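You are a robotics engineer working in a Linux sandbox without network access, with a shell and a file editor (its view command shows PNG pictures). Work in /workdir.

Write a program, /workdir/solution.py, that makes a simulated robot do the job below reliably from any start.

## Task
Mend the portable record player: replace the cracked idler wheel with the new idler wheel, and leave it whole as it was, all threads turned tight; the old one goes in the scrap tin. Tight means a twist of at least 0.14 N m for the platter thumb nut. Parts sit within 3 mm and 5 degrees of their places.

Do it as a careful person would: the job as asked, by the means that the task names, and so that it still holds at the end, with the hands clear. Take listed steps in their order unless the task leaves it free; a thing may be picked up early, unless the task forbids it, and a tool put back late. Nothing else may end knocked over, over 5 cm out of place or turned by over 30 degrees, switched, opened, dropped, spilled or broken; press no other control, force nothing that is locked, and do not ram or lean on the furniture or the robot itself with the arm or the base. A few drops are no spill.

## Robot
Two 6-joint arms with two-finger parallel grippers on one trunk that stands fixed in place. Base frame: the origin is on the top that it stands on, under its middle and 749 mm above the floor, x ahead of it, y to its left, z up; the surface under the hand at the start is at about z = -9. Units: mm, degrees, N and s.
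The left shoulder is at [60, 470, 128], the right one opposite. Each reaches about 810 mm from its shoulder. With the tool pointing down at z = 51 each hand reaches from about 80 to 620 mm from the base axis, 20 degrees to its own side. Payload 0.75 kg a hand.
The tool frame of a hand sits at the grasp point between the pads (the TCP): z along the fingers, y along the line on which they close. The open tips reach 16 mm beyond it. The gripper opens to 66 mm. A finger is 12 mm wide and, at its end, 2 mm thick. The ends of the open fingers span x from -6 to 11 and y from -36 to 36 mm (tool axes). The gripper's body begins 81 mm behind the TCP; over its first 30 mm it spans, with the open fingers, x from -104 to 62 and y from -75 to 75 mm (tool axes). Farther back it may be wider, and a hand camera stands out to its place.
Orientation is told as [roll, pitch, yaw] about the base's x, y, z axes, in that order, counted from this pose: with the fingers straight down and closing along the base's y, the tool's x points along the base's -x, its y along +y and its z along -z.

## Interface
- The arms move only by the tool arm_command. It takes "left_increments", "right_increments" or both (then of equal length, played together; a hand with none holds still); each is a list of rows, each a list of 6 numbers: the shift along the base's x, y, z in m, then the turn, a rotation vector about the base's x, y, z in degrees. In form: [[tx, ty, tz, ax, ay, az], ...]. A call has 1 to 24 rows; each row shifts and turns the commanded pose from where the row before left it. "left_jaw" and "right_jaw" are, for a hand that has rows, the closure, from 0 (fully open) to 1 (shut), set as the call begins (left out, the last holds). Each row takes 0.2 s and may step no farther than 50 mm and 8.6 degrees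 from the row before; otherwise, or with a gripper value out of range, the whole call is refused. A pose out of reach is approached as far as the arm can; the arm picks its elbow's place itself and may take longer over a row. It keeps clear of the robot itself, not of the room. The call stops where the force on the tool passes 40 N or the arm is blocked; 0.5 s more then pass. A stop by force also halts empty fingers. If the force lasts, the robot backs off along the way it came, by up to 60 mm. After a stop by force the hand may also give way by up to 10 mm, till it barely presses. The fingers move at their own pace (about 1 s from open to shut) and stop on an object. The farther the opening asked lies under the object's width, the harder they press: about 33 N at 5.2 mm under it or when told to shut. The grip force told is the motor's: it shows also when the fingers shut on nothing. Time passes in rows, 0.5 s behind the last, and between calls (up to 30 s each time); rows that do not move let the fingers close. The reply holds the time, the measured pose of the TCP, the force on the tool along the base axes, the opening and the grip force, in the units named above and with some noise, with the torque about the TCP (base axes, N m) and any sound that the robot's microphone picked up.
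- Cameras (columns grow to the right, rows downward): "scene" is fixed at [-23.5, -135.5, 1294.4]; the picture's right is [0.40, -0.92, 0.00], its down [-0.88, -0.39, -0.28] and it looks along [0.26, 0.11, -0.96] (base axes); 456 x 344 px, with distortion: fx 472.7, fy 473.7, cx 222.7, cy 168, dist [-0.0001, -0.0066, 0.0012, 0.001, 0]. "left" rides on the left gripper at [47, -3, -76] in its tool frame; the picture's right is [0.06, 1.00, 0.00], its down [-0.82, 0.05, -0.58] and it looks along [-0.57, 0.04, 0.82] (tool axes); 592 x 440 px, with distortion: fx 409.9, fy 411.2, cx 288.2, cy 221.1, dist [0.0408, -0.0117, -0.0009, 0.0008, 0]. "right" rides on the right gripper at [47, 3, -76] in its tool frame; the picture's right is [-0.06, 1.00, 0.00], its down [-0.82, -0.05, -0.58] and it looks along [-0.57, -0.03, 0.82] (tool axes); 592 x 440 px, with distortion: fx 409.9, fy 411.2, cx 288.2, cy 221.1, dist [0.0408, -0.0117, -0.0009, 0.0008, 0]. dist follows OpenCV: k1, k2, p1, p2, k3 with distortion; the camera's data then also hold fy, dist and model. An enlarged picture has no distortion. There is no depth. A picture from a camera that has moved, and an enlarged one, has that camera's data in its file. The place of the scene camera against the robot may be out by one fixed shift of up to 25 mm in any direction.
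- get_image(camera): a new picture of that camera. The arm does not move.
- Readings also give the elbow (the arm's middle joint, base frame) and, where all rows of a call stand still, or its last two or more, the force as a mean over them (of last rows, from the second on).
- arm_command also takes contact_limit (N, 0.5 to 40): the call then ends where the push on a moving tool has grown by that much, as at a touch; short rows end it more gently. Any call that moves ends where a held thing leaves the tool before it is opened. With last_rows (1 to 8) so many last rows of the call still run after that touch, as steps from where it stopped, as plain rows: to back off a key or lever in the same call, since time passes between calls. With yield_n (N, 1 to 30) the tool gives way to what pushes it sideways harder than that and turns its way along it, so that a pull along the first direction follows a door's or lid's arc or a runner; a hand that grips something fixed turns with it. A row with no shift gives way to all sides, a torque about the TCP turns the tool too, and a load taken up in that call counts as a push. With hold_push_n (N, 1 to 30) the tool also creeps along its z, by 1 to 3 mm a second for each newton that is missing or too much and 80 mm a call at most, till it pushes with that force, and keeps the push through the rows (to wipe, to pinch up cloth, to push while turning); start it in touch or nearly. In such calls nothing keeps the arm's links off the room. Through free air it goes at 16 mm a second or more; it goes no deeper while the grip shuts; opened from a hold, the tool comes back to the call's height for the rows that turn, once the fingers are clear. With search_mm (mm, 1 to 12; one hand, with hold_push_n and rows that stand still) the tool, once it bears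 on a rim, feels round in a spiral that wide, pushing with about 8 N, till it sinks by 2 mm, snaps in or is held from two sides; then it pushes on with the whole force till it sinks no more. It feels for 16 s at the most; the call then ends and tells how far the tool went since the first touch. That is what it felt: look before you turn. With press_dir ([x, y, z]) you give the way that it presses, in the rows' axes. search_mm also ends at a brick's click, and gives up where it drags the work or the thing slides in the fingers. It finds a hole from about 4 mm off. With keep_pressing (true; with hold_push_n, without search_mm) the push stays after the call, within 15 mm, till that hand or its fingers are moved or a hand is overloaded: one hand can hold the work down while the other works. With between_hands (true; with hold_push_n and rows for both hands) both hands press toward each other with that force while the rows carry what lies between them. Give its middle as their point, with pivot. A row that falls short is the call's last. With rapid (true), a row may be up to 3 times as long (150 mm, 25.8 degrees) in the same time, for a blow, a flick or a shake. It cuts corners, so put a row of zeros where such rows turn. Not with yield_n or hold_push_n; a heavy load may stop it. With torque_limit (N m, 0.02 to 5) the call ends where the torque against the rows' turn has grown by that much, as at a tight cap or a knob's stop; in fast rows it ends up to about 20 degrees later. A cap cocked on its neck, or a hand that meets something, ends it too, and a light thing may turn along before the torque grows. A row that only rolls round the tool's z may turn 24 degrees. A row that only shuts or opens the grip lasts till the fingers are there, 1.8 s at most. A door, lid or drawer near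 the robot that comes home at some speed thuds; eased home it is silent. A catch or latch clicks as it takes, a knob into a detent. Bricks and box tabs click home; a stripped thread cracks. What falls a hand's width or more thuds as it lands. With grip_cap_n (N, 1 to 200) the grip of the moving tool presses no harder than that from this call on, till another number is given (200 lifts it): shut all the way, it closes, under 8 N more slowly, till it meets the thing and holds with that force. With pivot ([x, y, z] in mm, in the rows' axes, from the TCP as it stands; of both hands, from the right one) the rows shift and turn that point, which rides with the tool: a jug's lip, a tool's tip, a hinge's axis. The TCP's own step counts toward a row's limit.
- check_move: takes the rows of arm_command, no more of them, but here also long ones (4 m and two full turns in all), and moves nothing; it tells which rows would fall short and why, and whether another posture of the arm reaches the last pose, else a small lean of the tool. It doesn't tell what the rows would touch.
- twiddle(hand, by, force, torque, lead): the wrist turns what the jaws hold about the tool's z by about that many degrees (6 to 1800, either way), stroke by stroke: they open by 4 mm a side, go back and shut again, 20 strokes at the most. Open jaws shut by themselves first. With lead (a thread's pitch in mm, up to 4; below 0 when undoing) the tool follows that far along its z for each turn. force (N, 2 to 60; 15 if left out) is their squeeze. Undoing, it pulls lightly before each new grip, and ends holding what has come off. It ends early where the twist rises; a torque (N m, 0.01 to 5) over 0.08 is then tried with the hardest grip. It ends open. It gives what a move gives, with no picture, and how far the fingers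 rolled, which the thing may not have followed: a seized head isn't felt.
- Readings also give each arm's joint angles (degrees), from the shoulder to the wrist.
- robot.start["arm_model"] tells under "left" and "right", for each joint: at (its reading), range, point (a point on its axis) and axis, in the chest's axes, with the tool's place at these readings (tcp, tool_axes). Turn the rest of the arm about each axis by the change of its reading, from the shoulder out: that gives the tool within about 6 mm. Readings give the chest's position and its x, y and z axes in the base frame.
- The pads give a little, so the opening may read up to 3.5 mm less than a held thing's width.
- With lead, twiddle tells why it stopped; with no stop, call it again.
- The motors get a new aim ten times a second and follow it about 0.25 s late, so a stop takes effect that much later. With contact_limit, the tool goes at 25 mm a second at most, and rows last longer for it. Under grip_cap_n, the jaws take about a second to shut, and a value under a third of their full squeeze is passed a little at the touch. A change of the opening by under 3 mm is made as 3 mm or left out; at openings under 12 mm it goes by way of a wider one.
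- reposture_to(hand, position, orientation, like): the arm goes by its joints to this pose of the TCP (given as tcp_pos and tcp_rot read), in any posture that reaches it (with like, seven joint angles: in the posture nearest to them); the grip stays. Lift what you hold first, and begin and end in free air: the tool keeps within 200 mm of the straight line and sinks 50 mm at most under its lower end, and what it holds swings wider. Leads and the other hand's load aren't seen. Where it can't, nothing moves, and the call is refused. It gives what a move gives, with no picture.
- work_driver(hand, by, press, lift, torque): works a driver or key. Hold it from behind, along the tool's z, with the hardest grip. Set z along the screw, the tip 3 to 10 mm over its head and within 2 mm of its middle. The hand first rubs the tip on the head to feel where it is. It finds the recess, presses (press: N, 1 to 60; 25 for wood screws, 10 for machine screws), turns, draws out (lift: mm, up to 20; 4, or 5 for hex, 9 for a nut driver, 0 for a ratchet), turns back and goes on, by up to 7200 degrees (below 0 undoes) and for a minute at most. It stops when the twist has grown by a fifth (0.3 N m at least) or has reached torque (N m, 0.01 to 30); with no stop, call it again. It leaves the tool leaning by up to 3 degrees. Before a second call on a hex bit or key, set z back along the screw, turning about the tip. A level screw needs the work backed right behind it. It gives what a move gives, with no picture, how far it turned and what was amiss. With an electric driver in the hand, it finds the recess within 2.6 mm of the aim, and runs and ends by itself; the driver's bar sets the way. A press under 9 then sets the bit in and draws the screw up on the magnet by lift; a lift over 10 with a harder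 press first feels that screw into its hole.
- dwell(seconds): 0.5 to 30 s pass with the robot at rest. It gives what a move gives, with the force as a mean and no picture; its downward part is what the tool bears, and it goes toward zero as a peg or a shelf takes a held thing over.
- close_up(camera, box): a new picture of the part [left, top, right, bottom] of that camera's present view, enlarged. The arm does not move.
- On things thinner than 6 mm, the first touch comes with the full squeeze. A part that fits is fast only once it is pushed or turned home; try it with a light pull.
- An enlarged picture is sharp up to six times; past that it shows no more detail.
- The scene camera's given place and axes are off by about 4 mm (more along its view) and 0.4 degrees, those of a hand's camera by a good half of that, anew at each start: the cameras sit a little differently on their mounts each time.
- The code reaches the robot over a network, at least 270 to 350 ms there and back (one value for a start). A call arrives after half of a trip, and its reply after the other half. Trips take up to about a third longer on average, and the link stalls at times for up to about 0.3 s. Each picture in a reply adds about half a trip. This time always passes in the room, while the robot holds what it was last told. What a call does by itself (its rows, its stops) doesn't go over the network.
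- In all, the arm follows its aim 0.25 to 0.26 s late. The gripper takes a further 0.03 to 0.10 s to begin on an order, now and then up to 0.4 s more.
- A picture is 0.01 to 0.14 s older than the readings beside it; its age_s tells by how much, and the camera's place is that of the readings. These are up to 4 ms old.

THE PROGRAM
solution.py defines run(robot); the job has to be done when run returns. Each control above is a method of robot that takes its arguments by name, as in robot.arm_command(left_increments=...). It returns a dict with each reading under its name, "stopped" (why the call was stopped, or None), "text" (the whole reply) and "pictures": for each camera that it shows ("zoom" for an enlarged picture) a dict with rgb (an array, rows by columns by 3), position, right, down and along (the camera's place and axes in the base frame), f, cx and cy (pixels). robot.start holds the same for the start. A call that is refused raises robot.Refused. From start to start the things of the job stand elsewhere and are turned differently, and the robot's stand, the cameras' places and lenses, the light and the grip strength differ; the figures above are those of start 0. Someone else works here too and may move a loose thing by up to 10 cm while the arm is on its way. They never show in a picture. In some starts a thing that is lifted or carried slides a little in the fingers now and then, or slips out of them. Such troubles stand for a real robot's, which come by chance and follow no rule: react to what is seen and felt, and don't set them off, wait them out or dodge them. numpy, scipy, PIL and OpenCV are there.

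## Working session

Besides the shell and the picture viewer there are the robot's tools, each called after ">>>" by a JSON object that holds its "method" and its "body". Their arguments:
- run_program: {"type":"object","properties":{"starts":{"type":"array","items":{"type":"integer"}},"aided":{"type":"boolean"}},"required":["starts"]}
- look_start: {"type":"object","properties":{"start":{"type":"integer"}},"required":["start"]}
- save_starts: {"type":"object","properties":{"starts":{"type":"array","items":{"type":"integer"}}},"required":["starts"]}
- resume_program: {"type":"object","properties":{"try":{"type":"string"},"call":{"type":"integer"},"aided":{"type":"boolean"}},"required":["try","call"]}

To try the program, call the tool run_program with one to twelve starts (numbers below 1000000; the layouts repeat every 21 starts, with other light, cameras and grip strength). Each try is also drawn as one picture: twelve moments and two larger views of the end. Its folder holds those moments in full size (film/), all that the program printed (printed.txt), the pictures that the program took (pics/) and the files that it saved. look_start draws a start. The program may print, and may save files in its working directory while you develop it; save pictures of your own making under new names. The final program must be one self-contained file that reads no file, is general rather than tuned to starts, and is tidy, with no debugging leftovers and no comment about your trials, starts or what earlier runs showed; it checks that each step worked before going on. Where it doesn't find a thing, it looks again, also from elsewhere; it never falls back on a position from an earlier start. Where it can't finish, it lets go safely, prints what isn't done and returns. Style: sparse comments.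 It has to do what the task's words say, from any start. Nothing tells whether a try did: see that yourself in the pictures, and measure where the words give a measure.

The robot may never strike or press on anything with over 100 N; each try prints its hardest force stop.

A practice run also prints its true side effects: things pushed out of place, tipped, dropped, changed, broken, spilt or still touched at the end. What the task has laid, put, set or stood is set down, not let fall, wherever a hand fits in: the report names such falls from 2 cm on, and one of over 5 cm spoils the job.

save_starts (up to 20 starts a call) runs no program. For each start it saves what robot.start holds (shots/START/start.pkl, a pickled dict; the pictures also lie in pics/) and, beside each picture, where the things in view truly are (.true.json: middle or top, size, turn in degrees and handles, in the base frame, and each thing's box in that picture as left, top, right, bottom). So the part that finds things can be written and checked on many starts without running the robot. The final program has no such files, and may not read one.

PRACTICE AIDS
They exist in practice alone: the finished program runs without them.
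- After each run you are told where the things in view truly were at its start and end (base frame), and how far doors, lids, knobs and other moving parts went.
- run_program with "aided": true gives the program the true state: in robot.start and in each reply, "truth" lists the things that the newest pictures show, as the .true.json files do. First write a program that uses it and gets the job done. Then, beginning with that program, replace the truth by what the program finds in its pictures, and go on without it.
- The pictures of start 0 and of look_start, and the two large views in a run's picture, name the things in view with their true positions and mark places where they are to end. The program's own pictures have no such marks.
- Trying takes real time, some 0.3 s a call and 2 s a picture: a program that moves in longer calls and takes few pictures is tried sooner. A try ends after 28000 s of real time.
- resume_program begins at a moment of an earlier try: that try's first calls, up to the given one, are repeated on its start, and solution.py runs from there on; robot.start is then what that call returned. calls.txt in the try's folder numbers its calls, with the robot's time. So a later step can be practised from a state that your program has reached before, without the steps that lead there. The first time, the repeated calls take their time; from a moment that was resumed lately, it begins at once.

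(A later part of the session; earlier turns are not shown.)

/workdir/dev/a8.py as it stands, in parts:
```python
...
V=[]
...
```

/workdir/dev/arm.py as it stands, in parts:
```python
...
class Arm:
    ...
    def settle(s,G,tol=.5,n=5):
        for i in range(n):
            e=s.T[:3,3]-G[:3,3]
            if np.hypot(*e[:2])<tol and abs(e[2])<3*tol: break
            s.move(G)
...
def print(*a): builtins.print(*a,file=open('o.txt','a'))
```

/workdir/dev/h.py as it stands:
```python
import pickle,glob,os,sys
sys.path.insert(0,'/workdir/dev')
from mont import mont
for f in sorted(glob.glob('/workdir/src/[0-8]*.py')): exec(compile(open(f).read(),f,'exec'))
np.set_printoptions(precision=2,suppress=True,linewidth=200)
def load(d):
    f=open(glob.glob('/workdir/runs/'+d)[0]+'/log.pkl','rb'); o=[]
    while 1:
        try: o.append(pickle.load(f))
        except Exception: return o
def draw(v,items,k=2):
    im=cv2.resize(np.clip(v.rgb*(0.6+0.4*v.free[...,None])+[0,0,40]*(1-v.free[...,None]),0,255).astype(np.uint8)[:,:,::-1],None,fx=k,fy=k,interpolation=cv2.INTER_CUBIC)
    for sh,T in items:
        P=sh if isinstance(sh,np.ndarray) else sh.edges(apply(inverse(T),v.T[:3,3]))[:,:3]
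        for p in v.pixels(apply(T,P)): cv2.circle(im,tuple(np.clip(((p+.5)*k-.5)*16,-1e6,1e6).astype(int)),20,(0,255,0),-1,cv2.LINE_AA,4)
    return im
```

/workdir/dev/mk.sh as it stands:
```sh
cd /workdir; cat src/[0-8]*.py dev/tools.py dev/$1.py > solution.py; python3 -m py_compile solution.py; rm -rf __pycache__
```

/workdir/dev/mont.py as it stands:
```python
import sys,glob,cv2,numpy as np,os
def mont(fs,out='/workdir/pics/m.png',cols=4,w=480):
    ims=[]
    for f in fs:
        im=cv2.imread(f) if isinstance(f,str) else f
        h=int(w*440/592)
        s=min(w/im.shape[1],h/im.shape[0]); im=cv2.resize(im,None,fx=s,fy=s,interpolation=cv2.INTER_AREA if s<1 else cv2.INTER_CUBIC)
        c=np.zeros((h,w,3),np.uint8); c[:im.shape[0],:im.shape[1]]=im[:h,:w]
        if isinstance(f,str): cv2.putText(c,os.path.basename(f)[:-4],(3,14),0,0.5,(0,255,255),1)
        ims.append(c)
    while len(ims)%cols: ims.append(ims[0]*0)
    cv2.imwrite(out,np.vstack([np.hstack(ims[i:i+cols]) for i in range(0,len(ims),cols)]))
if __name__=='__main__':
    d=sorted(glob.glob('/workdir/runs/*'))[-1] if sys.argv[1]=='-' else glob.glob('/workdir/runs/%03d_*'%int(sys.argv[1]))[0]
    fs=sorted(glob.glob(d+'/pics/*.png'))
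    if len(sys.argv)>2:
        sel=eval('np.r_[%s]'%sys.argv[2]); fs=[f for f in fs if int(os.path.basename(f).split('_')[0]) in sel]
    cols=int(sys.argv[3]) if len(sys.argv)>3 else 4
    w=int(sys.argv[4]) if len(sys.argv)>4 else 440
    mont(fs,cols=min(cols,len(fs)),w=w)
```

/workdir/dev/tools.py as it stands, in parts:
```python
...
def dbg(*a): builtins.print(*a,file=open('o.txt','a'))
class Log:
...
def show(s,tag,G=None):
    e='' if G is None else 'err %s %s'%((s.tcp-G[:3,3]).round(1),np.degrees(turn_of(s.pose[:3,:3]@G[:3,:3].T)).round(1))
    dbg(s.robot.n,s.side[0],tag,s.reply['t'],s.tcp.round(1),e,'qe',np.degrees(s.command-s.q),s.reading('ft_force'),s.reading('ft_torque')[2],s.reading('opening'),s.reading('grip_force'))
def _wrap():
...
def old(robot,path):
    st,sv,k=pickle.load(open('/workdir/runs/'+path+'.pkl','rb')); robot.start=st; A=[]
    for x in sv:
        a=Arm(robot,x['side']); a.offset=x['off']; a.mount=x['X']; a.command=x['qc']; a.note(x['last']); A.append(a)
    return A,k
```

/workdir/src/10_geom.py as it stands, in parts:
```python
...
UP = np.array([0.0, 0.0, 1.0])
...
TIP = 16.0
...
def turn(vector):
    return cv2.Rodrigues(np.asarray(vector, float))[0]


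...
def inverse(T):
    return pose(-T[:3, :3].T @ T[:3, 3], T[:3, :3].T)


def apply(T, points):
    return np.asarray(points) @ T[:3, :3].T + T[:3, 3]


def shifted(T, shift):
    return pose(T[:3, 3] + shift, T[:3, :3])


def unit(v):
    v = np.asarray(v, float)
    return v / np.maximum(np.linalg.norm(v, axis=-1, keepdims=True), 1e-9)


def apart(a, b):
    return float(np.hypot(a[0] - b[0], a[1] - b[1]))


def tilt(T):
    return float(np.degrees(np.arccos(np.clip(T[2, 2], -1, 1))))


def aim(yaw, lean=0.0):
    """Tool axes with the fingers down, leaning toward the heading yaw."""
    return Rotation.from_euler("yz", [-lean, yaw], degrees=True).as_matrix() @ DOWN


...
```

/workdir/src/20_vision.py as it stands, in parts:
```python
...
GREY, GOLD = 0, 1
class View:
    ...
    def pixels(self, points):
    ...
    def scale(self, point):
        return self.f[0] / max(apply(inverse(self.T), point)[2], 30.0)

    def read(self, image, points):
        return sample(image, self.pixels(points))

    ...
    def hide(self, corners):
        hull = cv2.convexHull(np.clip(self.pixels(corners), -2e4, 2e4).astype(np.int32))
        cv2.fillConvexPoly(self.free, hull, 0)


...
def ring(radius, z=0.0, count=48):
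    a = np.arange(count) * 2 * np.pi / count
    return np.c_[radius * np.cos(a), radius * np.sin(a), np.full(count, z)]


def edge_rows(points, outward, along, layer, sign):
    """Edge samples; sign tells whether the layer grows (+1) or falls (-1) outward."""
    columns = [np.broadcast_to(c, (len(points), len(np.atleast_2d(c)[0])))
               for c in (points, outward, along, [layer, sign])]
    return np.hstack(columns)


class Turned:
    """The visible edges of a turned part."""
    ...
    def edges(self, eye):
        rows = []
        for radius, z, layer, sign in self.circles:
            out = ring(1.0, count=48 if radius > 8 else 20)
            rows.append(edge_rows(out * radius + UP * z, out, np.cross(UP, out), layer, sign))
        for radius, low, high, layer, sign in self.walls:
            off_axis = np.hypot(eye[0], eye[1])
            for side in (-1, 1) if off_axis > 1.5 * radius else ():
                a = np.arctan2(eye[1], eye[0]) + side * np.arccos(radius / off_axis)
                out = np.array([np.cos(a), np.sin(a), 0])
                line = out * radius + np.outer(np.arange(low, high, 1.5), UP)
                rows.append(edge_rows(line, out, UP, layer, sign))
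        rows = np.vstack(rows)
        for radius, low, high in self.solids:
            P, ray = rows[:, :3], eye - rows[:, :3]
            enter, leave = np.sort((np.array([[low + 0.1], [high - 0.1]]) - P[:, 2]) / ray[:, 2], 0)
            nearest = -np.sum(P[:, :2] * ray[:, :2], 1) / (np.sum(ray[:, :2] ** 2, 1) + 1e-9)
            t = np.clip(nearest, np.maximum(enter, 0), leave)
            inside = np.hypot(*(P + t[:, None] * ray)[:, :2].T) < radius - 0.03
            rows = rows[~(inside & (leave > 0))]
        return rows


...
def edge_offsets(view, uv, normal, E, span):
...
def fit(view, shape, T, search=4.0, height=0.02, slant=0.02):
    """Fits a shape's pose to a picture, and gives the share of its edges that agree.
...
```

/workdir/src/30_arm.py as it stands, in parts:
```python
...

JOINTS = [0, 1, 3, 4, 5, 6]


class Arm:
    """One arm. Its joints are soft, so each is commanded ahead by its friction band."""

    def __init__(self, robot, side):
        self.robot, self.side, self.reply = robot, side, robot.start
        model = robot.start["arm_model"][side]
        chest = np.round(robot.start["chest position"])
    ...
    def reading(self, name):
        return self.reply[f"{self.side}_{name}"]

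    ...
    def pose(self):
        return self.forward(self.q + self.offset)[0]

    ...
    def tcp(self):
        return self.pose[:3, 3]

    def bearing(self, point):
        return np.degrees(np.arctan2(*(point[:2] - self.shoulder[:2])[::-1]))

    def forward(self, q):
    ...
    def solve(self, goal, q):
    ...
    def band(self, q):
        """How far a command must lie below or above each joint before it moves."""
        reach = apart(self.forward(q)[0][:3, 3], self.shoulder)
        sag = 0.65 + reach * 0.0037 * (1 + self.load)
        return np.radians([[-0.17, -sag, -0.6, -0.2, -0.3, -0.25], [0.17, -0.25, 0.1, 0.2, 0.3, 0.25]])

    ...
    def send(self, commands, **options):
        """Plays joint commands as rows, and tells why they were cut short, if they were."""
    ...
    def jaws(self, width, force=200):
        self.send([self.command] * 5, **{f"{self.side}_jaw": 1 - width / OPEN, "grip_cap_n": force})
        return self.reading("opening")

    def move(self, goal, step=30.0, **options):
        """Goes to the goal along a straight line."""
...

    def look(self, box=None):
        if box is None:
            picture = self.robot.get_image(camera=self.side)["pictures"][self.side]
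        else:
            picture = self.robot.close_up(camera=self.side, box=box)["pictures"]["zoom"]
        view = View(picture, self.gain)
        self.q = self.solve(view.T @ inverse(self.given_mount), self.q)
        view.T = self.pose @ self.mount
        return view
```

```bash
cd /workdir && python3 - <<'EOF'
import re
s=open('src/20_vision.py').read()
a=s.index('        for radius, low, high, layer, sign in self.walls:'); b=s.index('        rows = np.vstack(rows)')
s=s[:a]+'''        for radius, low, high, layer, sign in self.walls:
            out = ring(1.0, count=48 if radius > 8 else 20)
            levels = np.where(out @ eye > radius, low, high)
            rows.append(edge_rows(out * radius + np.outer(levels, UP), out, np.cross(UP, out), layer, sign))
            off_axis = np.hypot(eye[0], eye[1])
            for side in (-1, 1) if off_axis > 1.5 * radius else ():
                a = np.arctan2(eye[1], eye[0]) + side * np.arccos(radius / off_axis)
                out = np.array([np.cos(a), np.sin(a), 0])
                line = out * radius + np.outer(np.arange(low + 1, high, 2.0), UP)
                rows.append(edge_rows(line, out, UP, layer, sign))
'''+s[b:]
open('src/20_vision.py','w').write(s)
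s=open('src/30_arm.py').read()
s=s.replace('''    def look(self, box=None):''','''    def creep(self, point, **options):
        """One small step toward a point."""
        shift = (point - self.tcp) * [0.7, 0.7, 1.0]
        count = int(np.linalg.norm(shift) / 4) + 1
        end = self.solve(shifted(self.forward(self.command)[0], shift), self.command)
        return self.send(np.linspace(self.command, end, count + 1)[1:], **options)

    def look(self, box=None):''')
open('src/30_arm.py','w').write(s)
EOF
cat > dev/meas.py <<'EOF'
def measure(V,make,p0,c0,sig=None):
    """fit shape params p and centre xy to views"""
    p=np.r_[c0[:2],p0].astype(float)
    for span in (1.5,1,.6,.5,.5):
        D=[]
        T=pose([*p[:2],c0[2]])
        for v in V:
            eye=v.T[:3,3]-T[:3,3]; E=make(*p[2:]).edges(eye)
            uv,out,ahead=(v.pixels(apply(T,E[:,:3]+.1*d)) for d in (0,E[:,3:6],E[:,6:9]))
            n=unit(ahead-uv)[:,::-1]*[1,-1]; n*=np.sign(np.sum((out-uv)*n,1))[:,None]
            sc=v.scale(T[:3,3]); off,found,seen=edge_offsets(v,uv,n,E,max(span*sc,2))
            J=[]
            for i in range(len(p)):
                q=p.copy(); q[i]+=1e-4; E2=make(*q[2:]).edges(eye)
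                if len(E2)!=len(E): E2=E
                J.append(np.sum((v.pixels(E2[:,:3]+[*q[:2],c0[2]])-uv)*n,1)/1e-4)
            D.append(np.c_[np.array(J).T,off][found]/sc)
        A=np.vstack(D); x=np.zeros(len(p))
        for it in range(6):
            w=1/np.sqrt(1+((A[:,:-1]@x-A[:,-1])/.2)**2)
            x=np.linalg.lstsq(np.vstack([A[:,:-1]*w[:,None],.05*np.eye(len(p))]),np.r_[A[:,-1]*w,np.zeros(len(p))],rcond=None)[0]
        p+=x
    print(p,'med',np.median(abs(A[:,-1])).round(3),len(A)); return p
EOF
cd dev && cat > b1.py <<'EOF'
exec(open('a8.py').read().split("if __name__")[0]); exec(open('meas.py').read())
W=pose([*c[:2],0],turn([0,0,np.radians(-101.4)]))
w=apply(W,[-30.3,-46.4,0])
I=[V[i] for i in(7,8,9,10,11,13,14)]
measure(I,lambda r,z:Turned([(r,z,GOLD,-1)]),[13,76],w)
measure(I,lambda r,z:Turned([(r,z,GOLD,1)]),[3.3,76],w)
measure(I,lambda r,a,b:Turned([],[(r,a,b,GREY,1)]),[20,68,76],w)
s=W[:3,3]; I=V[7:]
p=measure(I,lambda r,a,b:Turned([],[(r,a,b,GOLD,-1)],[(3.75,78,106)]),[8.5,60,78],s)
measure(I,lambda r,b:Turned([],[(r,85,b,GREY,1)]),[3.6,106],s)
measure(I,lambda r,a,b:Turned([],[(r,a,b,GOLD,-1)]),[4,60,74],apply(W,[-45.4,-26.7,0]))
measure([V[0],V[3],V[4]],lambda r:Turned([],[(r,90,98.3,GREY,-1)]),[20],s)
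measure([V[3],V[4]],lambda r:Turned([(r,98.3,GREY,1)],[],[(3.5,98,106)]),[4.8],s)
measure([V[1],V[2]],lambda r,a,b:Turned([],[(r,a,b,GOLD,-1)]),[13,0,14],np.array([291,399,-1.]))
EOF
python3 b1.py
```

```text
[337.06 125.15  82.79]
[297.61 163.87  13.36  74.05] med 0.138 318
[297.5  164.05   2.61  75.5 ] med 0.246 139
[297.74 163.95  20.1   66.84  73.89] med 0.157 294
[337.13 125.34   8.65  63.47  77.25] med 0.173 436
[337.17 125.33   3.53 106.  ] med 0.215 238
[319.91 174.74   3.68  63.53  74.91] med 0.171 191
[336.39 125.94  18.95] med 0.29 84
[336.54 125.45   4.62] med 0.068 25
[291.05 399.29  12.85  -3.37  10.45] med 0.129 105
```

```bash
cd /workdir/dev && cat vis.py | tail -32; cat > b2.py <<'EOF'
exec(open('a8.py').read().split("if __name__")[0]); exec(open('meas.py').read())
import time,copy
RINGS=[(r,16.5,GREY,s) for a in(27,41,55,67) for r,s in((a,-1),(a+9,1))]
PL=Turned(RINGS,[],[(20,16,30)])
ims=[];U=[]
for i,p,h in((0,[*c[:2],66.3],2),(3,[*c[:2],66.3],2),(4,[*c[:2],66.3],2),(5,[*c[:2],66.3+57],5),(6,[411,345,-2],3)):
    t=time.time(); T,sh=fit(V[i],PL,pose(p),3,h,2); print(i,T[:3,3],tilt(T),sh,time.time()-t); ims.append(draw(V[i],[(PL,T)]))
    u=copy.copy(V[i]); u.T=inverse(T)@u.T; U.append(u)
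U=[U[i] for i in(0,2,3,4)]
z=np.zeros(3)
measure(U,lambda *r:Turned([(a,16.5,GREY,s) for a,s in zip(r,[-1,1]*4)],[],[(20,16,30)]),[r[0] for r in RINGS],z)
measure(U,lambda r,a,b:Turned([],[(r,a,b,GREY,-1)]),[19,16.1,30],z)
measure(U,lambda r,b:Turned([(r,b,GREY,1)]),[4.6,30],z)
mont(ims,cols=3,w=600)
EOF
python3 b2.py
```

```text
    pr=v.at(img,uv[:,None]+n[:,None]*t[None,:,None])
    g=gaussian_filter1d(pr,sig*2,axis=1,order=1)*2
    g=np.linalg.norm(g,axis=2) if g.ndim==3 else np.where(pol[:,None]==0,np.abs(g),g*pol[:,None])
    k=np.argmax(g[:,5:-5],1)+5; i=np.arange(len(k))
    a,b,c=g[i,k-1],g[i,k],g[i,k+1]
    ok=(b>=a)&(b>=c)&(uv[:,0]>3)&(uv[:,1]>3)&(uv[:,0]<v.w-4)&(uv[:,1]<v.h-4)
    return t[k]+.25*(a-c)/np.minimum(a-2*b+c,-1e-6)*ok, b*ok
def circle(r,z,n=72):
    a=np.arange(n)*2*np.pi/n; N=np.c_[np.cos(a),np.sin(a),0*a]
    return N*r+[0,0,z],N,np.cross([0,0,1],N)
def normals(v,T,P,N,Tn):
    uv=v.proj(xf(T,P)); t=unit(v.proj(xf(T,P+.1*Tn))-uv); n=np.c_[t[:,1],-t[:,0]]
    sc=np.sum((v.proj(xf(T,P+.1*N))-uv)*n,1)*10
    return uv,n*np.sign(sc)[:,None],np.abs(sc)
def bump(T,x): return T@pose(rv(x[3:6]),x[:3])
from scipy.optimize import least_squares
RAD=np.array([27,36,41,50,55,64,67,76.]); POL=np.array([-1,1]*4)
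def ringmodel():
    C=[circle(r,0) for r in RAD]
    return [np.vstack([c[i] for c in C]) for i in range(3)]+[np.repeat(POL,72)]
def fit_rings(v,T,span=36):
    P,N,Tn,p=ringmodel(); best=(-1e9,)
    g=cv2.GaussianBlur(v.gray,(0,0),1)
    if span:
        a=np.arange(-span,span+1,2); D=np.stack(np.meshgrid(a,a,[-12,0,12]),-1).reshape(-1,1,3)
        s=np.clip((v.at(g,v.proj(xf(T,P+2.2*N)[::3]+D))-v.at(g,v.proj(xf(T,P-2.2*N)[::3]+D)))*p[::3],-40,40).sum(1)
        T=pose(None,D[s.argmax(),0])@T
    for rng in (4,3,3,2,2,1.5):
        uv,n,sc=normals(v,T,P,N,Tn); d,g=edges(v,v.gray,uv,n,p,rng,.7); q=uv+d[:,None]*n; ok=g>4
        res=lambda x:(np.sum((v.proj(xf(bump(T,np.r_[x[:5],0]),P))-q)*n,1)+x[5]*p)[ok]
        s=least_squares(res,np.zeros(6),loss='cauchy',f_scale=rng*.15); T=bump(T,np.r_[s.x[:5],0])
    return T,(np.abs(s.fun)<.4).sum()
[337.06 125.15  82.79]
0 [337.01 125.13  66.92] 0.07350633914493525 0.6192170818505338 0.023826122283935547
3 [336.89 125.05  66.58] 0.20144164435397935 0.2521254763998827 0.027734041213989258
4 [336.94 125.78  66.91] 0.04461714188958513 0.6254416961130742 0.02560138702392578
5 [337.09 123.3  124.66] 0.1801128033589051 0.6197183098591549 0.02798151969909668
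6 [411.58 344.33  -1.82] 0.16884681355584036 1.0 0.02544116973876953
[ 0.   -0.   26.99 36.   40.99 50.02 54.97 64.04 66.96 76.03] med 0.049 785
[-0.01 -0.05 18.97 16.6  29.85] med 0.072 214
[ 0.01 -0.14  4.18 29.17] med 0.268 67
```

View /workdir/pics/m.png

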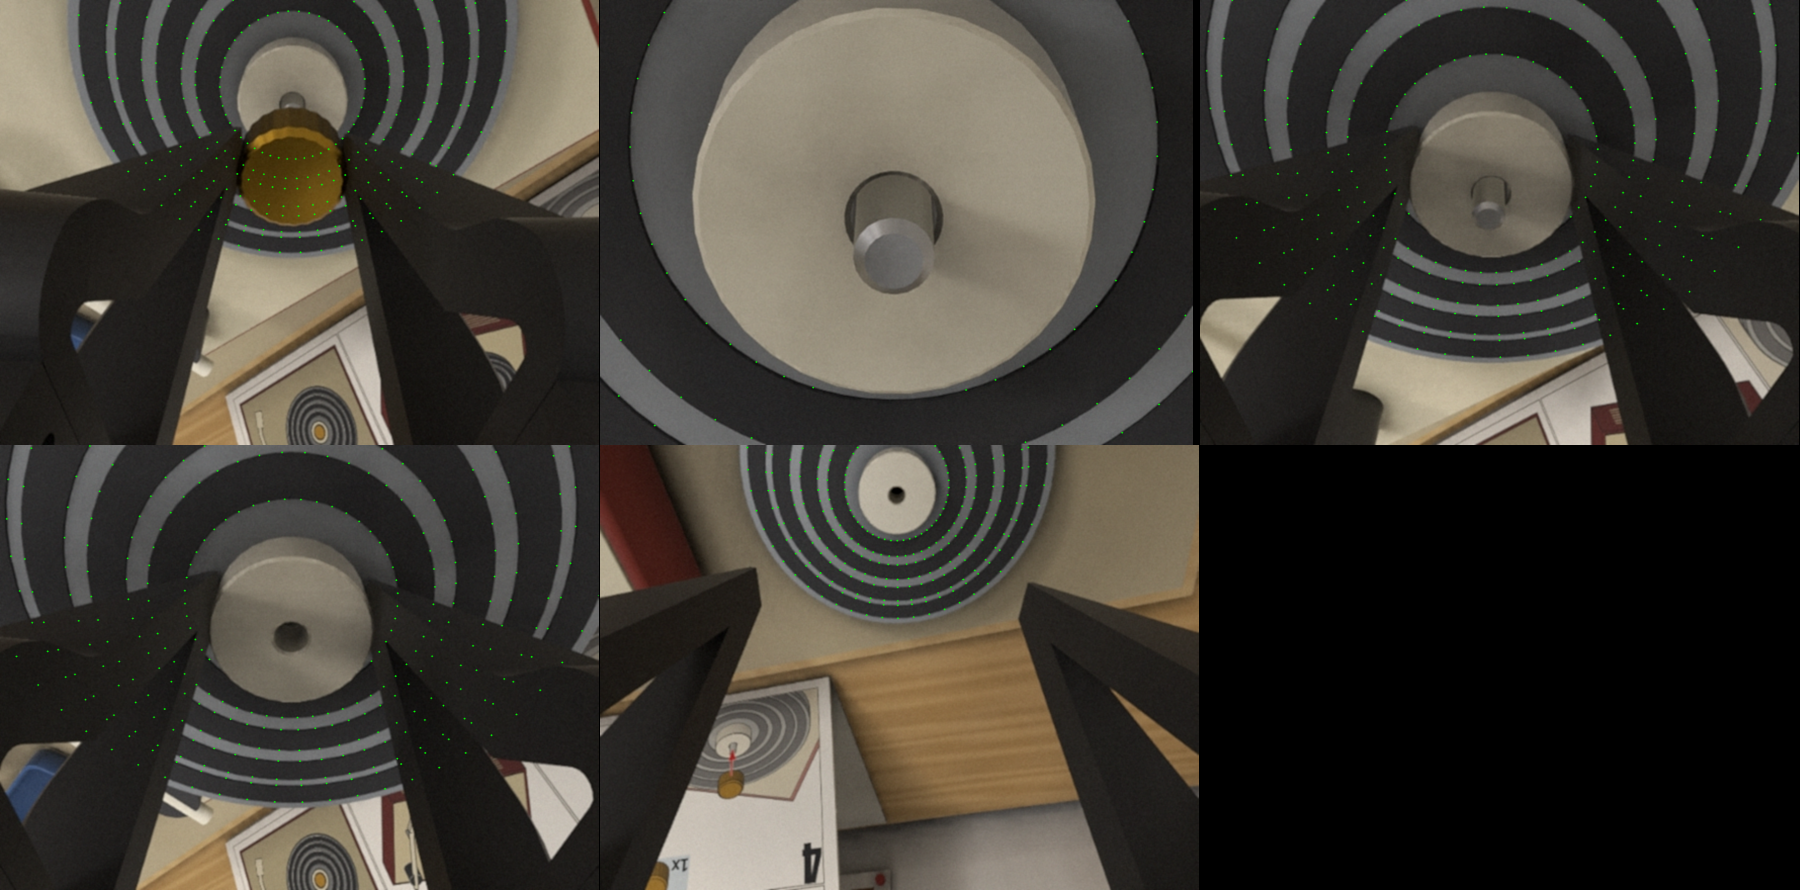

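```bash
cd /workdir && python3 - <<'EOF'
s=open('src/30_arm.py').read()
s=s.replace('''        view.T = self.pose @ self.mount
''','''        view.T = self.pose @ self.mount
        for side in (-1, 1):
            view.hide(apply(self.pose, finger(side, self.reading("opening"), [-1.5, 62], 1.0)))
''')
s=s.replace('''JOINTS = [0, 1, 3, 4, 5, 6]
''','''JOINTS = [0, 1, 3, 4, 5, 6]


def finger(side, opening, lengths, margin=0.0):
    """Corners of a finger in the tool frame, at the given distances from its tip."""
    return np.array([[x, side * (opening / 2 + y), TIP - length] for length in lengths
                     for x in (-2.3 - 0.166 * length - 2 * margin, 7.5 + 0.25 * length + 2 * margin)
                     for y in (-margin, 1.2 + 0.29 * length + margin)])
''')
open('src/30_arm.py','w').write(s)
EOF
cat > dev/x3.py <<'EOF'
WH=Turned([(13.4,8,GOLD,-1)],[(20,0.3,7.7,GREY,1)])
def zoom(L,p,half):
    v=L.look(); u=v.pixels(p); h=half*v.scale(p)
    b=np.clip(np.r_[u-h,u+h],0,[592,440,592,440]); return v,L.look([int(x) for x in b])
def run(robot):
    robot=Log(robot)
    (L,R),k=old(robot,'010_start0/f'); c=k['c']; zb=c[2]-84.5
    def tr(): t=robot.truth['cracked idler wheel']; dbg('      TRUE',t['centre'],t['tilt'])
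    w=np.array([297.6,163.9,zb+68]); Rm=aim(26); Rm=aim(L.bearing(w)+30)
    def at(p,h): return pose(p+UP*(h+17)-Rm[:,0]*1.5,Rm)
    def relax():
        L.send([L.q+L.band(L.q).mean(0)])
    def pick(p):
        L.move(at(p,35),left_jaw=1-54/66); v=L.look(); T,s=fit(v,WH,pose(p),8); p=T[:3,3]; dbg('seen',p,s)
        L.move(at(p,14),step=10)
        for h in(9,4,0): L.creep(at(p,h)[:3,3])
        L.jaws(0,20); tr(); L.move(at(p,25),step=6); v=L.look(); T,s=fit(v,WH,L.pose@inverse(at(p,0))@pose(p),4,2,3); H=inverse(L.pose)@T; dbg('held',H[:3,3],tilt(T),s); tr()
        return H
    def put(H,p,hs):
        g=lambda h:p+UP*h-L.pose[:3,:3]@H[:3,3]
        L.move(pose(g(24),Rm))
        for h in hs: L.creep(g(h)); dbg('      at',h,(L.pose@H)[:3,3]-p)
        tr(); relax(); L.jaws(54); tr(); L.move(pose(g(35),Rm),step=8)
    L.move(at(w,60))
    H=pick(w)
    L.move(at(w,50)); zoom(L,w,25)
    d=np.array([270,90,zb+65.]); L.move(at(d,50)); put(H,d,(12,6,2,0,-2,-2))
    for dy,ln in((0,0),(60,15),(-60,15)):
        Rv=aim(L.bearing(w)+dy,ln); L.move(pose(w-Rv@unit([-40,0,76])*80+UP*15,Rv)); zoom(L,w,25)
    L.move(at(d,50)); H=pick(d)
    for e in(0,1.5,2.5,3.5):
        dbg('=== offset',e)
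        put(H,w+[e,0,0],(18,14,11,9,7,5,3,0,-2))
        H=pick(w)
EOF
sh dev/mk.sh x3
```

```text
(no output)
```

>>> {"method": "resume_program", "body": {"try": "010_start0", "call": 119, "aided": true}}

```text
start 0: the program ran to its end; ended at 410 s after 135 calls; force stops 1, the hardest at 42 N; side effects: phono case is still touched; picture: runs/013_start0/film.png
truly, at the start (base frame, mm): portable record player middle [334.0, 89.0, 54.0], turned -100.0 degrees; new idler wheel middle [281.0, -180.0, 12.0], turned -95.0 degrees; turntable platter middle [348.0, 122.0, 83.0], turned -100.0 degrees; platter thumb nut middle [348.0, 122.0, 106.0], turned -100.0 degrees; phono scrap top [369.0, -198.0, 4.0], turned -89.0 degrees; record player project board middle [356.0, 56.0, 2.0], turned -94.0 degrees; scrap tin middle [369.0, -198.0, 11.0], turned -89.0 degrees; record player leaflet middle [625.0, 39.0, 124.0], turned -94.0 degrees
truly, at the end (base frame, mm): portable record player middle [334.0, 89.0, 54.0], turned -100.0 degrees; new idler wheel middle [281.0, -180.0, 12.0], turned -95.0 degrees; turntable platter middle [424.0, 341.0, 15.0], turned -67.0 degrees; cracked idler wheel middle [337.0, 160.0, 85.0], turned -179.0 degrees; phono scrap top [369.0, -199.0, 4.0], turned -89.0 degrees; record player project board middle [356.0, 56.0, 2.0], turned -94.0 degrees; scrap tin middle [369.0, -199.0, 11.0], turned -89.0 degrees; record player leaflet middle [625.0, 39.0, 124.0], turned -94.0 degrees
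```

```bash
cd /workdir; d=$(ls -d runs/* | tail -1); cut -c1-150 $d/o.txt | sed 's/qe \[[^]]*\]//' | head -150; python3 dev/mont.py - 1:400 5 360
```

```text
1 l 15 231.5 [298.7 164.3 142.9] err [-0.3  0.9 -0.4] [ 0.3 -0.   0. ]  [1.1, -1.4, 3.4] -0.01 66.0 0.0
2 l 1 233.0 [299.9 162.1 118.1] err [ 0.9 -1.3 -0.2] [ 0.2 -0.2  0.1]  [-0.4, -1.2, 4.9] -0.03 54.0 0.0
3 look left
seen [296.81 163.57  66.29] 0.7692307692307693
4 l 3 234.9 [299.7 163.1  97.7] err [1.5 0.1 0.4] [ 0.  -0.2  0.2]  [0.7, -0.9, 4.9] -0.09 54.0 0.0
5 l 2 236.2 [299.7 163.1  92.1]   [1.3, -0.8, 5.2] -0.05 54.0 0.1
6 l 2 237.4 [299.  163.8  87.1]   [1.8, -1.0, 6.2] -0.06 54.0 0.0
7 l 1 238.4 [298.1 163.4  83.6]   [0.7, -1.1, 5.6] -0.04 54.0 0.0
8 l 5 241.1 [298.4 163.3  82.9]   [2.0, -2.3, 9.4] -0.08 38.7 18.3
      TRUE [309.0, 161.0, 72.0] 0
9 l 6 243.1 [298.1 163.3 106.5] err [-0.1  0.3 -1.8] [ 0.3 -0.1 -0.1]  [-0.8, 0.5, -7.4] -0.01 38.7 18.6
10 look left
held [ 0.93 -0.19 17.12] 1.5690138291348952 0.9397590361445783
      TRUE [308.0, 161.0, 96.0] 0
11 l 1 244.6 [298.7 163.9 132.4] err [-0.3  0.6 -0.8] [ 0.2 -0.1 -0. ]  [0.1, -1.1, -6.7] 0.02 38.7 18.6
12 look left
13 look left
14 l 4 247.2 [270.7  90.4 128.3] err [-0.7  1.  -2. ] [0.2 0.1 0.2]  [-4.7, 12.0, -3.7] -0.05 38.7 18.8
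15 l 2 248.5 [270.3  88.7 104.1] err [-0.6 -1.  -0.3] [ 0.1  0.1 -0. ]  [1.5, -2.6, 4.2] 0.01 38.7 18.5
16 l 3 249.9 [270.2  89.5  92.2]   [1.3, -2.6, 4.4] -0.02 38.7 18.6
      at 12 [-0.79 -0.27 11.76]
17 l 2 251.2 [270.5  88.9  86.3]   [0.4, -1.2, 4.4] 0.0 38.7 18.7
      at 6 [-0.39 -0.85  5.85]
18 l 1 252.2 [270.3  89.6  82.4]   [-0.3, -2.5, 4.3] -0.01 38.4 18.2
      at 2 [-0.62 -0.14  1.96]
19 l 1 253.3 [270.4  89.2  80.8]   [0.3, -2.1, 4.2] -0.01 38.4 18.0
      at 0 [-0.53 -0.53  0.36]
20 l 1 254.3 [270.5  89.2  80.7]   [0.8, -5.8, 14.9] -0.05 38.4 18.0
      at -2 [-0.52 -0.59  0.25]
21 l 1 255.3 [270.5  89.3  80.6]   [1.0, -5.0, 17.1] -0.03 38.7 18.3
      at -2 [-0.51 -0.53  0.22]
      TRUE [280.0, 87.0, 70.0] 0
22 l 1 256.3 [270.5  89.3  80.8]   [0.2, -0.5, 2.3] 0.0 38.4 18.1
23 l 5 258.4 [270.4  89.2  80.8]   [-0.3, 0.2, -0.8] 0.0 53.4 0.1
      TRUE [280.0, 87.0, 69.0] 0
24 l 6 260.4 [270.8  90.3 113.4] err [-0.2  0.4 -2. ] [ 0.2  0.1 -0.1]  [0.0, 0.0, -7.0] 0.0 53.4 0.0
25 l 6 262.4 [275.8 193.1 151.9] err [ 1.  -0.3 -0.1] [ 0.1 -0.2  0. ]  [6.9, -9.9, 0.6] 0.04 53.4 0.0
26 look left
27 look left
28 l 12 266.6 [244.4 156.1 138.9] err [ 0.6 -0.4 -1.1] [-0.1 -0.   0.1]  [1.0, -1.9, 4.4] 0.08 53.4 0.0
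29 look left
30 look left
31 l 22 272.9 [319.1 214.6 140.7] err [1.  0.4 0.6] [-0.1 -0.3  0.2]  [6.7, -5.4, -0.2] 0.0 53.4 0.0
32 look left
33 look left
34 l 17 278.1 [271.8  90.6 128.4] err [ 0.4  1.2 -1.9] [0.1 0.1 0. ]  [-6.2, 10.8, -2.8] -0.02 53.4 0.1
35 l 2 279.4 [272.   88.9 114.4] err [ 0.6 -0.5 -0.9] [ 0.  -0.2 -0. ]  [1.5, -2.1, 5.4] 0.02 53.4 0.1
36 look left
seen [269.56  89.57  63.29] 0.8461538461538461
37 l 2 281.1 [271.5  89.1  94.3] err [ 0.5  0.1 -0. ] [-0.1 -0.2  0.3]  [2.0, -2.1, 5.0] -0.03 53.4 0.2
38 l 2 282.3 [271.6  88.4  89. ]   [1.9, -1.2, 5.3] -0.04 53.4 0.0
39 l 2 283.6 [270.1  89.2  84.4]   [1.2, -2.7, 5.0] -0.02 53.4 0.1
40 l 2 284.8 [270.4  88.8  80.9]   [1.7, -1.6, 8.8] -0.07 53.4 0.1
41 l 5 287.2 [270.2  89.2  80.8]   [1.7, -2.8, 10.9] 0.0 38.7 17.7
      TRUE [280.0, 87.0, 69.0] 0
42 l 6 289.2 [270.6  90.1 103.3] err [-0.4  1.1 -2. ] [ 0.2  0.3 -0. ]  [-0.8, -0.5, -7.5] -0.02 38.4 17.3
43 look left
held [ 0.73 -0.2  17.74] 1.2288419450013381 0.9156626506024096
      TRUE [281.0, 87.0, 92.0] 0
=== offset 0
44 l 3 291.1 [300.4 162.4 106.7] err [ 1.9 -1.4 -1.3] [-0.  -0.2  0.2]  [7.4, -9.6, -0.9] 0.02 38.4 17.3
45 l 2 292.4 [298.9 164.8 103.4]   [7.7, -10.2, 0.3] 0.01 38.4 17.5
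      at 18 [ 0.6   1.05 19.37]
46 l 2 293.6 [299.1 164.9 100.3]   [7.1, -8.9, 0.0] 0.0 38.4 17.6
      at 14 [ 0.83  1.06 16.29]
47 l 2 294.8 [298.4 163.7  97.8]   [6.0, -7.7, 1.4] 0.02 38.4 17.3
      at 11 [ 0.23 -0.25 13.79]
48 l 2 296.1 [298.  164.4  94.1]   [5.8, -5.5, 2.0] 0.02 38.4 17.3
      at 9 [-0.19  0.41 10.07]
49 l 1 297.1 [298.  164.2  92.8]   [4.9, -4.1, 2.7] 0.03 38.4 17.4
      at 7 [-0.14  0.17  8.73]
50 l 1 298.1 [298.2 163.9  91. ]   [2.5, -2.9, 4.5] 0.02 38.4 17.6
      at 5 [ 0.21 -0.22  6.95]
51 l 1 299.1 [298.5 163.4  89.6]   [0.6, -0.7, 5.6] 0.03 38.4 17.0
      at 3 [ 0.55 -0.77  5.51]
52 l 2 300.3 [297.8 164.1  84. ]   [0.3, -1.5, 5.1] 0.06 38.4 17.3
      at 0 [-0.17 -0.1  -0.01]
53 l 1 301.4 [297.8 164.1  83.7]   [1.2, -2.6, 9.1] 0.05 38.4 17.2
      at -2 [-0.17 -0.1  -0.3 ]
      TRUE [309.0, 162.0, 73.0] 2
54 l 1 302.4 [297.9 164.2  83.9]   [0.3, 0.2, 1.2] 0.05 38.4 17.5
55 l 5 304.4 [298.1 163.9  83.9]   [2.2, -2.6, -0.9] 0.04 53.4 0.1
      TRUE [309.0, 161.0, 72.0] 0
56 l 5 306.2 [297.9 165.5 117.9] err [-0.1  1.3 -1.2] [-0.   0.2  0. ]  [0.3, -0.1, -6.0] 0.0 53.4 0.1
57 l 2 307.5 [299.4 164.4 117.5] err [ 0.4  1.1 -0.8] [0.2 0.  0.1]  [-6.2, 9.0, -2.3] 0.01 53.4 0.0
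58 look left
seen [297.33 163.92  66.29] 0.7788461538461539
59 l 3 309.4 [298.8 162.8  97.3] err [ 0.1 -0.5  0. ] [-0.2 -0.3  0.3]  [1.6, -1.2, 4.7] -0.03 53.4 0.1
60 l 2 310.6 [298.7 162.7  92.2]   [1.0, -1.2, 4.2] -0.07 53.4 0.1
61 l 2 311.8 [298.7 162.8  87. ]   [0.8, -1.5, 4.1] -0.05 53.4 0.0
62 l 1 312.9 [298.2 163.4  83.9]   [1.1, -2.1, 4.7] -0.1 53.4 0.1
63 l 5 315.5 [298.  163.8  81.6]   [0.4, -0.1, 3.9] -0.05 38.4 18.0
      TRUE [309.0, 161.0, 72.0] 0
64 l 6 317.5 [299.2 164.8 106.7] err [ 0.5  1.4 -1.6] [0.1 0.  0.2]  [-0.4, -0.2, -7.7] 0.02 38.4 18.8
65 look left
held [ 0.15 -0.21 15.96] 1.4327759033578358 0.926829268292683
      TRUE [310.0, 162.0, 97.0] 0
=== offset 1.5
66 l 2 319.3 [300.8 162.7 106.4] err [ 1.5 -1.4  0.1] [-0.2 -0.1  0.2]  [-6.4, 9.1, -1.2] -0.02 38.4 18.5
67 l 2 320.5 [302.4 160.7 103.8]   [1.9, -2.1, 3.5] -0.02 38.4 18.0
      at 18 [ 3.25 -3.63 21.59]
68 l 3 321.9 [300.  163.2  96. ]   [3.5, -1.8, 5.0] -0.01 38.4 18.2
      at 14 [ 0.89 -1.06 13.74]
69 l 1 322.9 [299.5 163.7  93.9]   [1.2, -0.8, 3.9] 0.0 38.4 18.3
      at 11 [ 0.35 -0.59 11.63]
70 l 1 324.0 [298.9 164.4  91.9]   [1.4, -1.8, 7.1] 0.02 38.4 18.5
      at 9 [-0.26  0.12  9.64]
71 l 1 325.0 [299.  164.2  91.9]   [0.7, -2.5, 16.5] -0.06 38.4 18.5
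      at 7 [-0.13 -0.08  9.62]
72 l 2 326.2 [299.  164.1  91.7]   [-0.6, 0.8, 20.6] -0.05 38.4 18.6
      at 5 [-0.07 -0.27  9.45]
73 l 2 327.4 [299.  163.5  90.3]   [-0.7, 2.3, 26.2] -0.07 38.7 19.5
      at 3 [ 0.04 -1.03  8.1 ]
74 l 3 328.9 [298.9 163.   83.3]   [-2.6, 3.1, 29.0] -0.06 39.0 19.5
      at 0 [ 0.02 -1.6   1.06]
75 l 1 329.9 [299.2 162.8  81. ]   [-1.8, 0.1, 27.0] 0.03 39.0 19.2
      at -2 [ 0.39 -1.89 -1.21]
      TRUE [309.0, 161.0, 77.0] 15
76 l 1 330.9 [299.3 163.   81.4]   [1.5, -3.0, 5.7] 0.01 38.7 18.7
77 l 5 332.9 [298.2 160.2  81.7]   [0.1, -3.5, 0.4] 0.03 53.4 0.0
      TRUE [308.0, 161.0, 72.0] 0
78 l 6 335.0 [299.6 165.2 116.6] err [ 0.8  0.5 -0.6] [ 0.3 -0.1  0.1]  [-0.2, -1.0, -7.4] 0.04 53.7 0.1
79 l 1 336.0 [298.9 162.8 119.7] err [-0.1 -0.6  1.4] [ 0.1 -0.3 -0. ]  [-0.7, 1.2, -7.3] 0.03 53.7 0.0
80 look left
seen [296.99 163.66  66.29] 0.8173076923076923
81 l 4 338.1 [299.7 162.1  98.1] err [ 1.3 -1.   0.8] [0.  0.1 0.4]  [1.0, -2.0, 5.4] 0.0 53.7 0.0
82 l 2 339.4 [298.6 163.1  91.1]   [0.3, -2.0, 4.8] 0.0 53.7 0.1
83 l 1 340.4 [298.8 163.7  88.1]   [1.4, -2.0, 4.5] -0.02 53.7 0.1
84 l 2 341.6 [298.9 163.5  83. ]   [1.4, -1.2, 4.4] -0.01 53.7 0.0
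85 l 5 344.2 [298.8 163.4  81.7]   [0.4, -1.8, 7.2] -0.03 38.7 18.6
      TRUE [309.0, 162.0, 72.0] 0
86 l 6 346.2 [298.2 162.8 106.4] err [-0.2 -0.3 -1.9] [0.  0.1 0. ]  [1.1, -0.7, -7.3] -0.03 38.7 18.5
87 look left
held [ 1.15 -0.16 16.03] 1.8339261236277817 0.9634146341463414
      TRUE [308.0, 161.0, 97.0] 0
=== offset 2.5
88 l 2 348.0 [299.9 165.  105. ] err [-1.3  1.3 -1.4] [0.3 0.3 0. ]  [-6.8, 6.5, -0.5] 0.0 38.7 18.8
89 l 2 349.2 [301.3 164.6 101.5]   [-6.1, 6.8, 0.0] 0.0 38.7 18.5
      at 18 [ 0.    1.06 19.18]
90 l 2 350.4 [303.1 162.4  97.8]   [-3.1, 2.9, 2.1] 0.01 38.7 18.6
      at 14 [ 1.84 -1.22 15.51]
91 l 2 351.7 [303.2 162.   94.8]   [2.4, -1.5, 4.6] -0.08 38.7 18.6
      at 11 [ 1.98 -1.69 12.53]
92 l 1 352.7 [302.2 163.4  91.9]   [3.3, -3.6, 11.3] -0.04 38.7 18.4
      at 9 [ 0.94 -0.25  9.57]
93 l 1 353.7 [302.2 163.4  91.8]   [2.9, -3.8, 17.1] -0.12 38.7 18.7
      at 7 [ 0.96 -0.33  9.51]
94 l 2 354.9 [302.1 163.3  91.7]   [2.8, -1.4, 20.5] -0.08 38.7 18.8
      at 5 [ 0.95 -0.52  9.41]
95 l 2 356.2 [302.2 163.1  91.2]   [1.5, 0.8, 27.4] -0.02 38.7 19.3
```

View /workdir/pics/m.png

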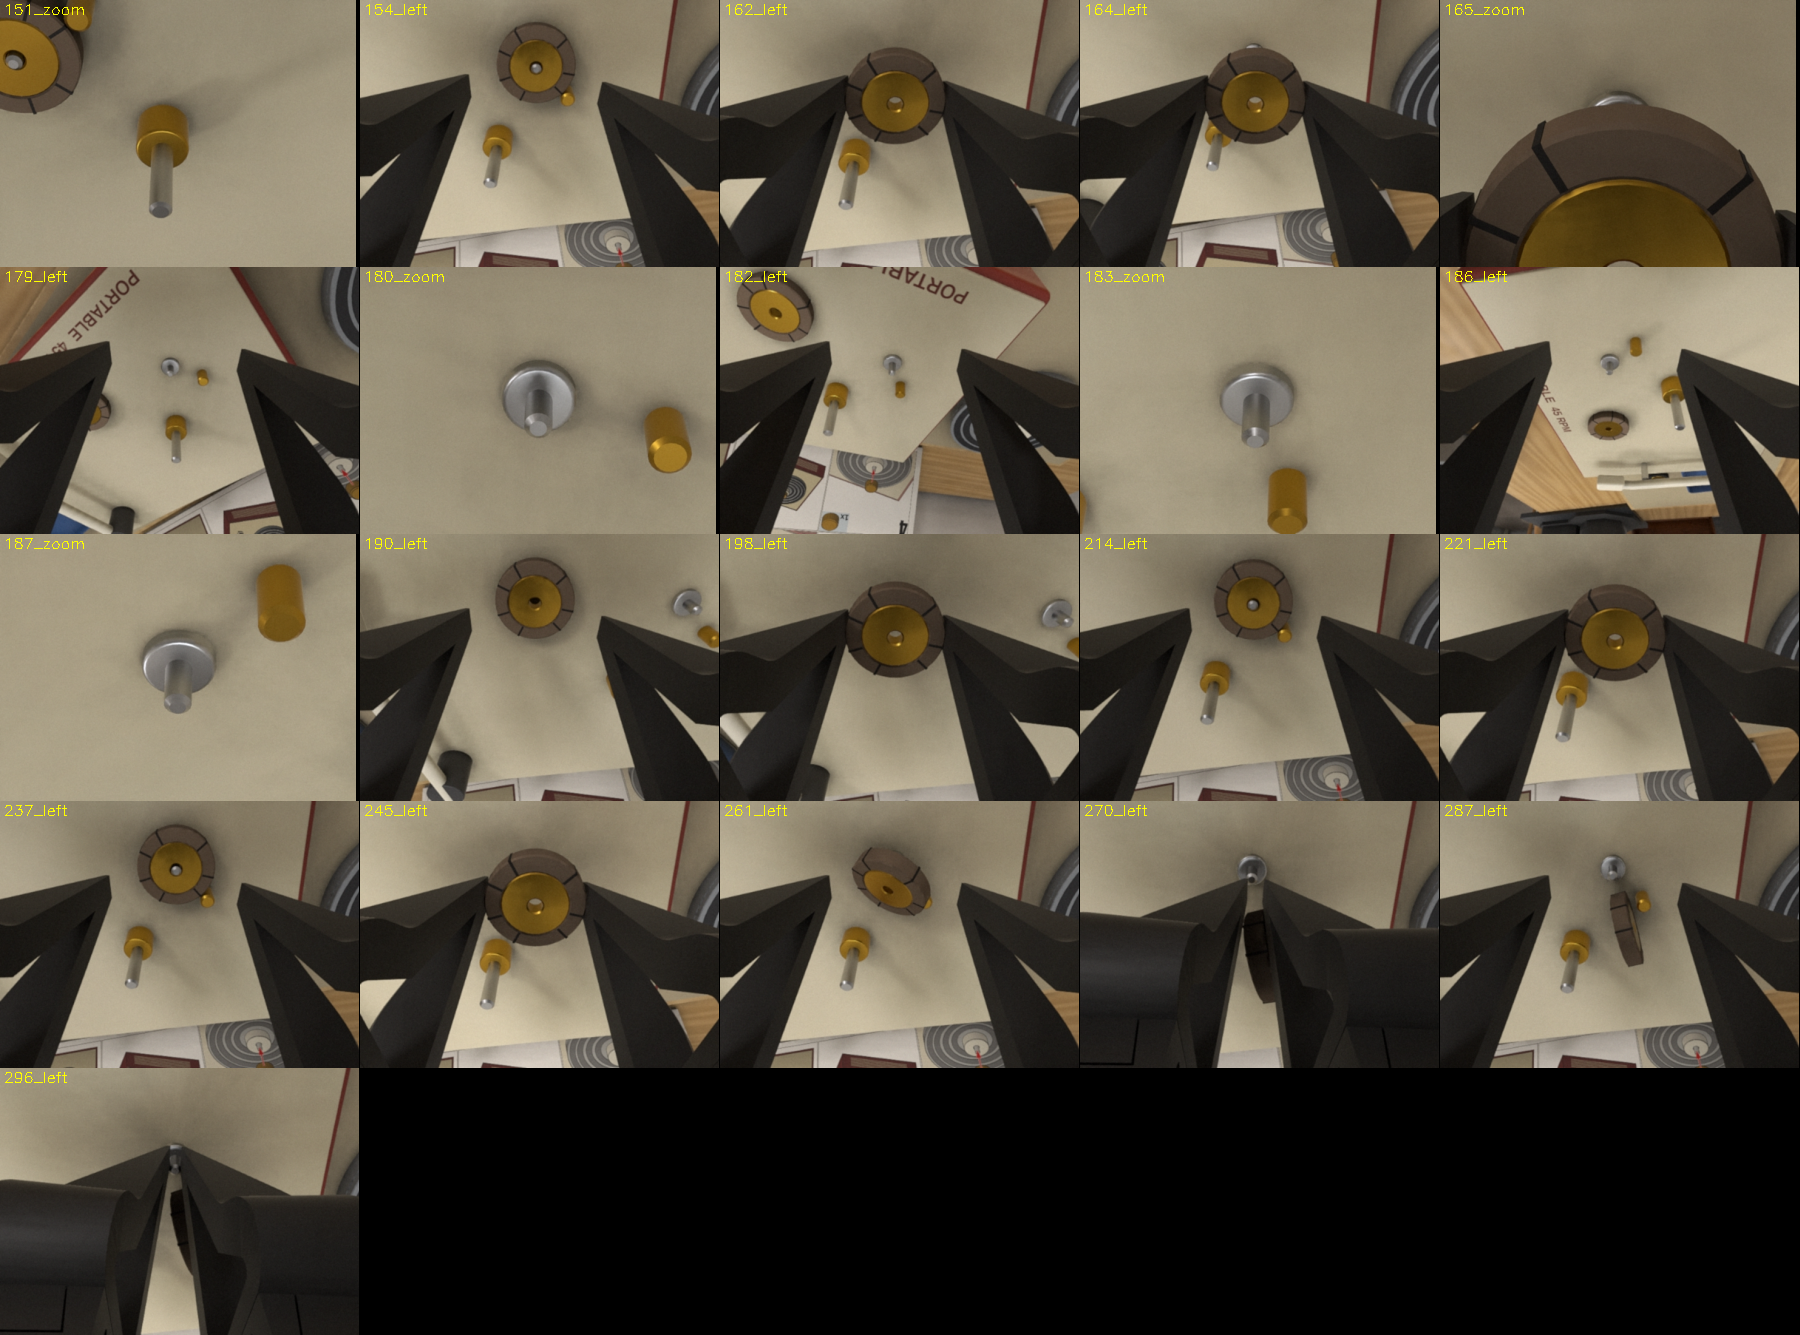

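```bash
cd /workdir && python3 - <<'EOF'
s=open('src/30_arm.py').read()
s=s.replace('''    def look(self, box=None):''','''    def settle(self, point, tolerance):
        for _ in range(7):
            if apart(self.tcp, point) < tolerance and self.tcp[2] < point[2] + 1.5:
                break
            self.creep(point)

    def bearing_force(self):
        """The upward force on the tool as the elbow feels it, its friction included."""
        J = self.forward(self.q)[1]
        return J[:, 2] @ np.r_[self.reading("ft_force"), np.array(self.reading("ft_torque")) / 0.3] / J[2, 2]

    def lower(self, point, beyond=3.0):
        """Goes on down to the point till the tool bears on something; gives the height left."""
        free = max(self.bearing_force(), 4.0)
        for _ in range(40):
            left = self.tcp[2] - point[2]
            if left < 1 - beyond:
                break
            self.creep(point + UP * (left - 2.5))
            if self.tcp[2] - point[2] > left - 1.2 and self.bearing_force() > free + 5:
                break
        return self.tcp[2] - point[2]

    def relax(self):
        self.send([self.q + self.band(self.q).mean(0)])

    def look(self, box=None):''')
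open('src/30_arm.py','w').write(s)
s=open('dev/tools.py').read()
s=s.replace("s.reading('ft_force'),","s.reading('ft_force'),'B%.1f'%s.bearing_force(),")
open('dev/tools.py','w').write(s)
EOF
cat > dev/x4.py <<'EOF'
RINGS=[(r,16.5,GREY,s) for a in(27,41,55,67) for r,s in((a,-1),(a+9,1))]
PL=Turned(RINGS,[],[(19,16,30)])
NU=Turned([],[(12.9,0.2,13.8,GOLD,-1)])
def zoom(L,p,half):
    v=L.look(); u=v.pixels(p); h=half*v.scale(p)
    b=np.clip(np.r_[u-h,u+h],0,[592,440,592,440]); return v,L.look([int(x) for x in b])
def sv(name,robot,L,R,**k):
    pickle.dump((robot.start,[dict(side=a.side,off=a.offset,X=a.mount,qc=a.command,last=a.reply) for a in(L,R)],k),open(name+'.pkl','wb')); dbg('KEEP',name,robot.n)
def run(robot):
    robot=Log(robot)
    (L,R),k=old(robot,'010_start0/f'); c=k['c']; zb=c[2]-84.5
    def tr(): t=robot.truth[name]; dbg('      TRUE',t['centre'],t['tilt'],t['yaw'])
    def at(p,h): Rm=aim(L.bearing(p)); return pose(p+UP*(h+gz)-Rm[:,0]*1.0,Rm)
    def pick(p,sh,f,lift):
        L.move(at(p,140),left_jaw=1-54/66); L.move(at(p,35)); v=L.look(); T,s=fit(v,sh,pose(p),8); p=T[:3,3]; dbg('seen',p,s)
        L.move(at(p,14),step=10)
        for h in(9,4,0): L.creep(at(p,h)[:3,3])
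        L.jaws(0,f); tr(); L.move(at(p,lift),step=12); v=L.look(); T,s=fit(v,sh,L.pose@inverse(at(p,0))@pose(p),4,2,3); H=inverse(L.pose)@T; dbg('held',H[:3,3],tilt(T),s); tr()
        return H
    def put(H,p,entry):
        Rm=aim(L.bearing(p)); g=lambda h:p+UP*h-L.pose[:3,:3]@H[:3,3]
        L.move(pose(p+UP*(entry+22)-Rm@H[:3,3],Rm),step=15)
        for h in (12,7,3): L.creep(g(entry+h))
        L.settle(g(entry+3),.5); dbg('      aligned',(L.pose@H)[:3,3]-p)
        h=L.lower(g(0)); dbg('      left',h,(L.pose@H)[:3,3]-p); tr(); L.relax(); return h
    name='turntable platter'; gz=35; L.load=.3
    H=pick(np.array([411.5,344.3,zb]),PL,200,130)
    s=np.array([337.15,125.3,zb+68])
    for e in([3.5,0],[0,2.5],[-1.5,0],[0,0]):
        dbg('=== offset',e)
        if put(H,s+[*e,0],29)<4: break
    L.jaws(56); tr(); L.load=0; L.move(at(s,70),step=12); zoom(L,s+UP*35,30)
    name='platter thumb nut'; gz=19
    H=pick(np.array([291,399.3,zb]),NU,20,130)
    s=s+UP*37
    for e in([4.5,0],[0,3.5],[-2.5,0],[0,-1.5],[0,0]):
        dbg('=== offset',e); put(H,s+[*e,0],3)
    sv('g',robot,L,R,c=c,H=H)
EOF
sh dev/mk.sh x4
```

```text
(no output)
```

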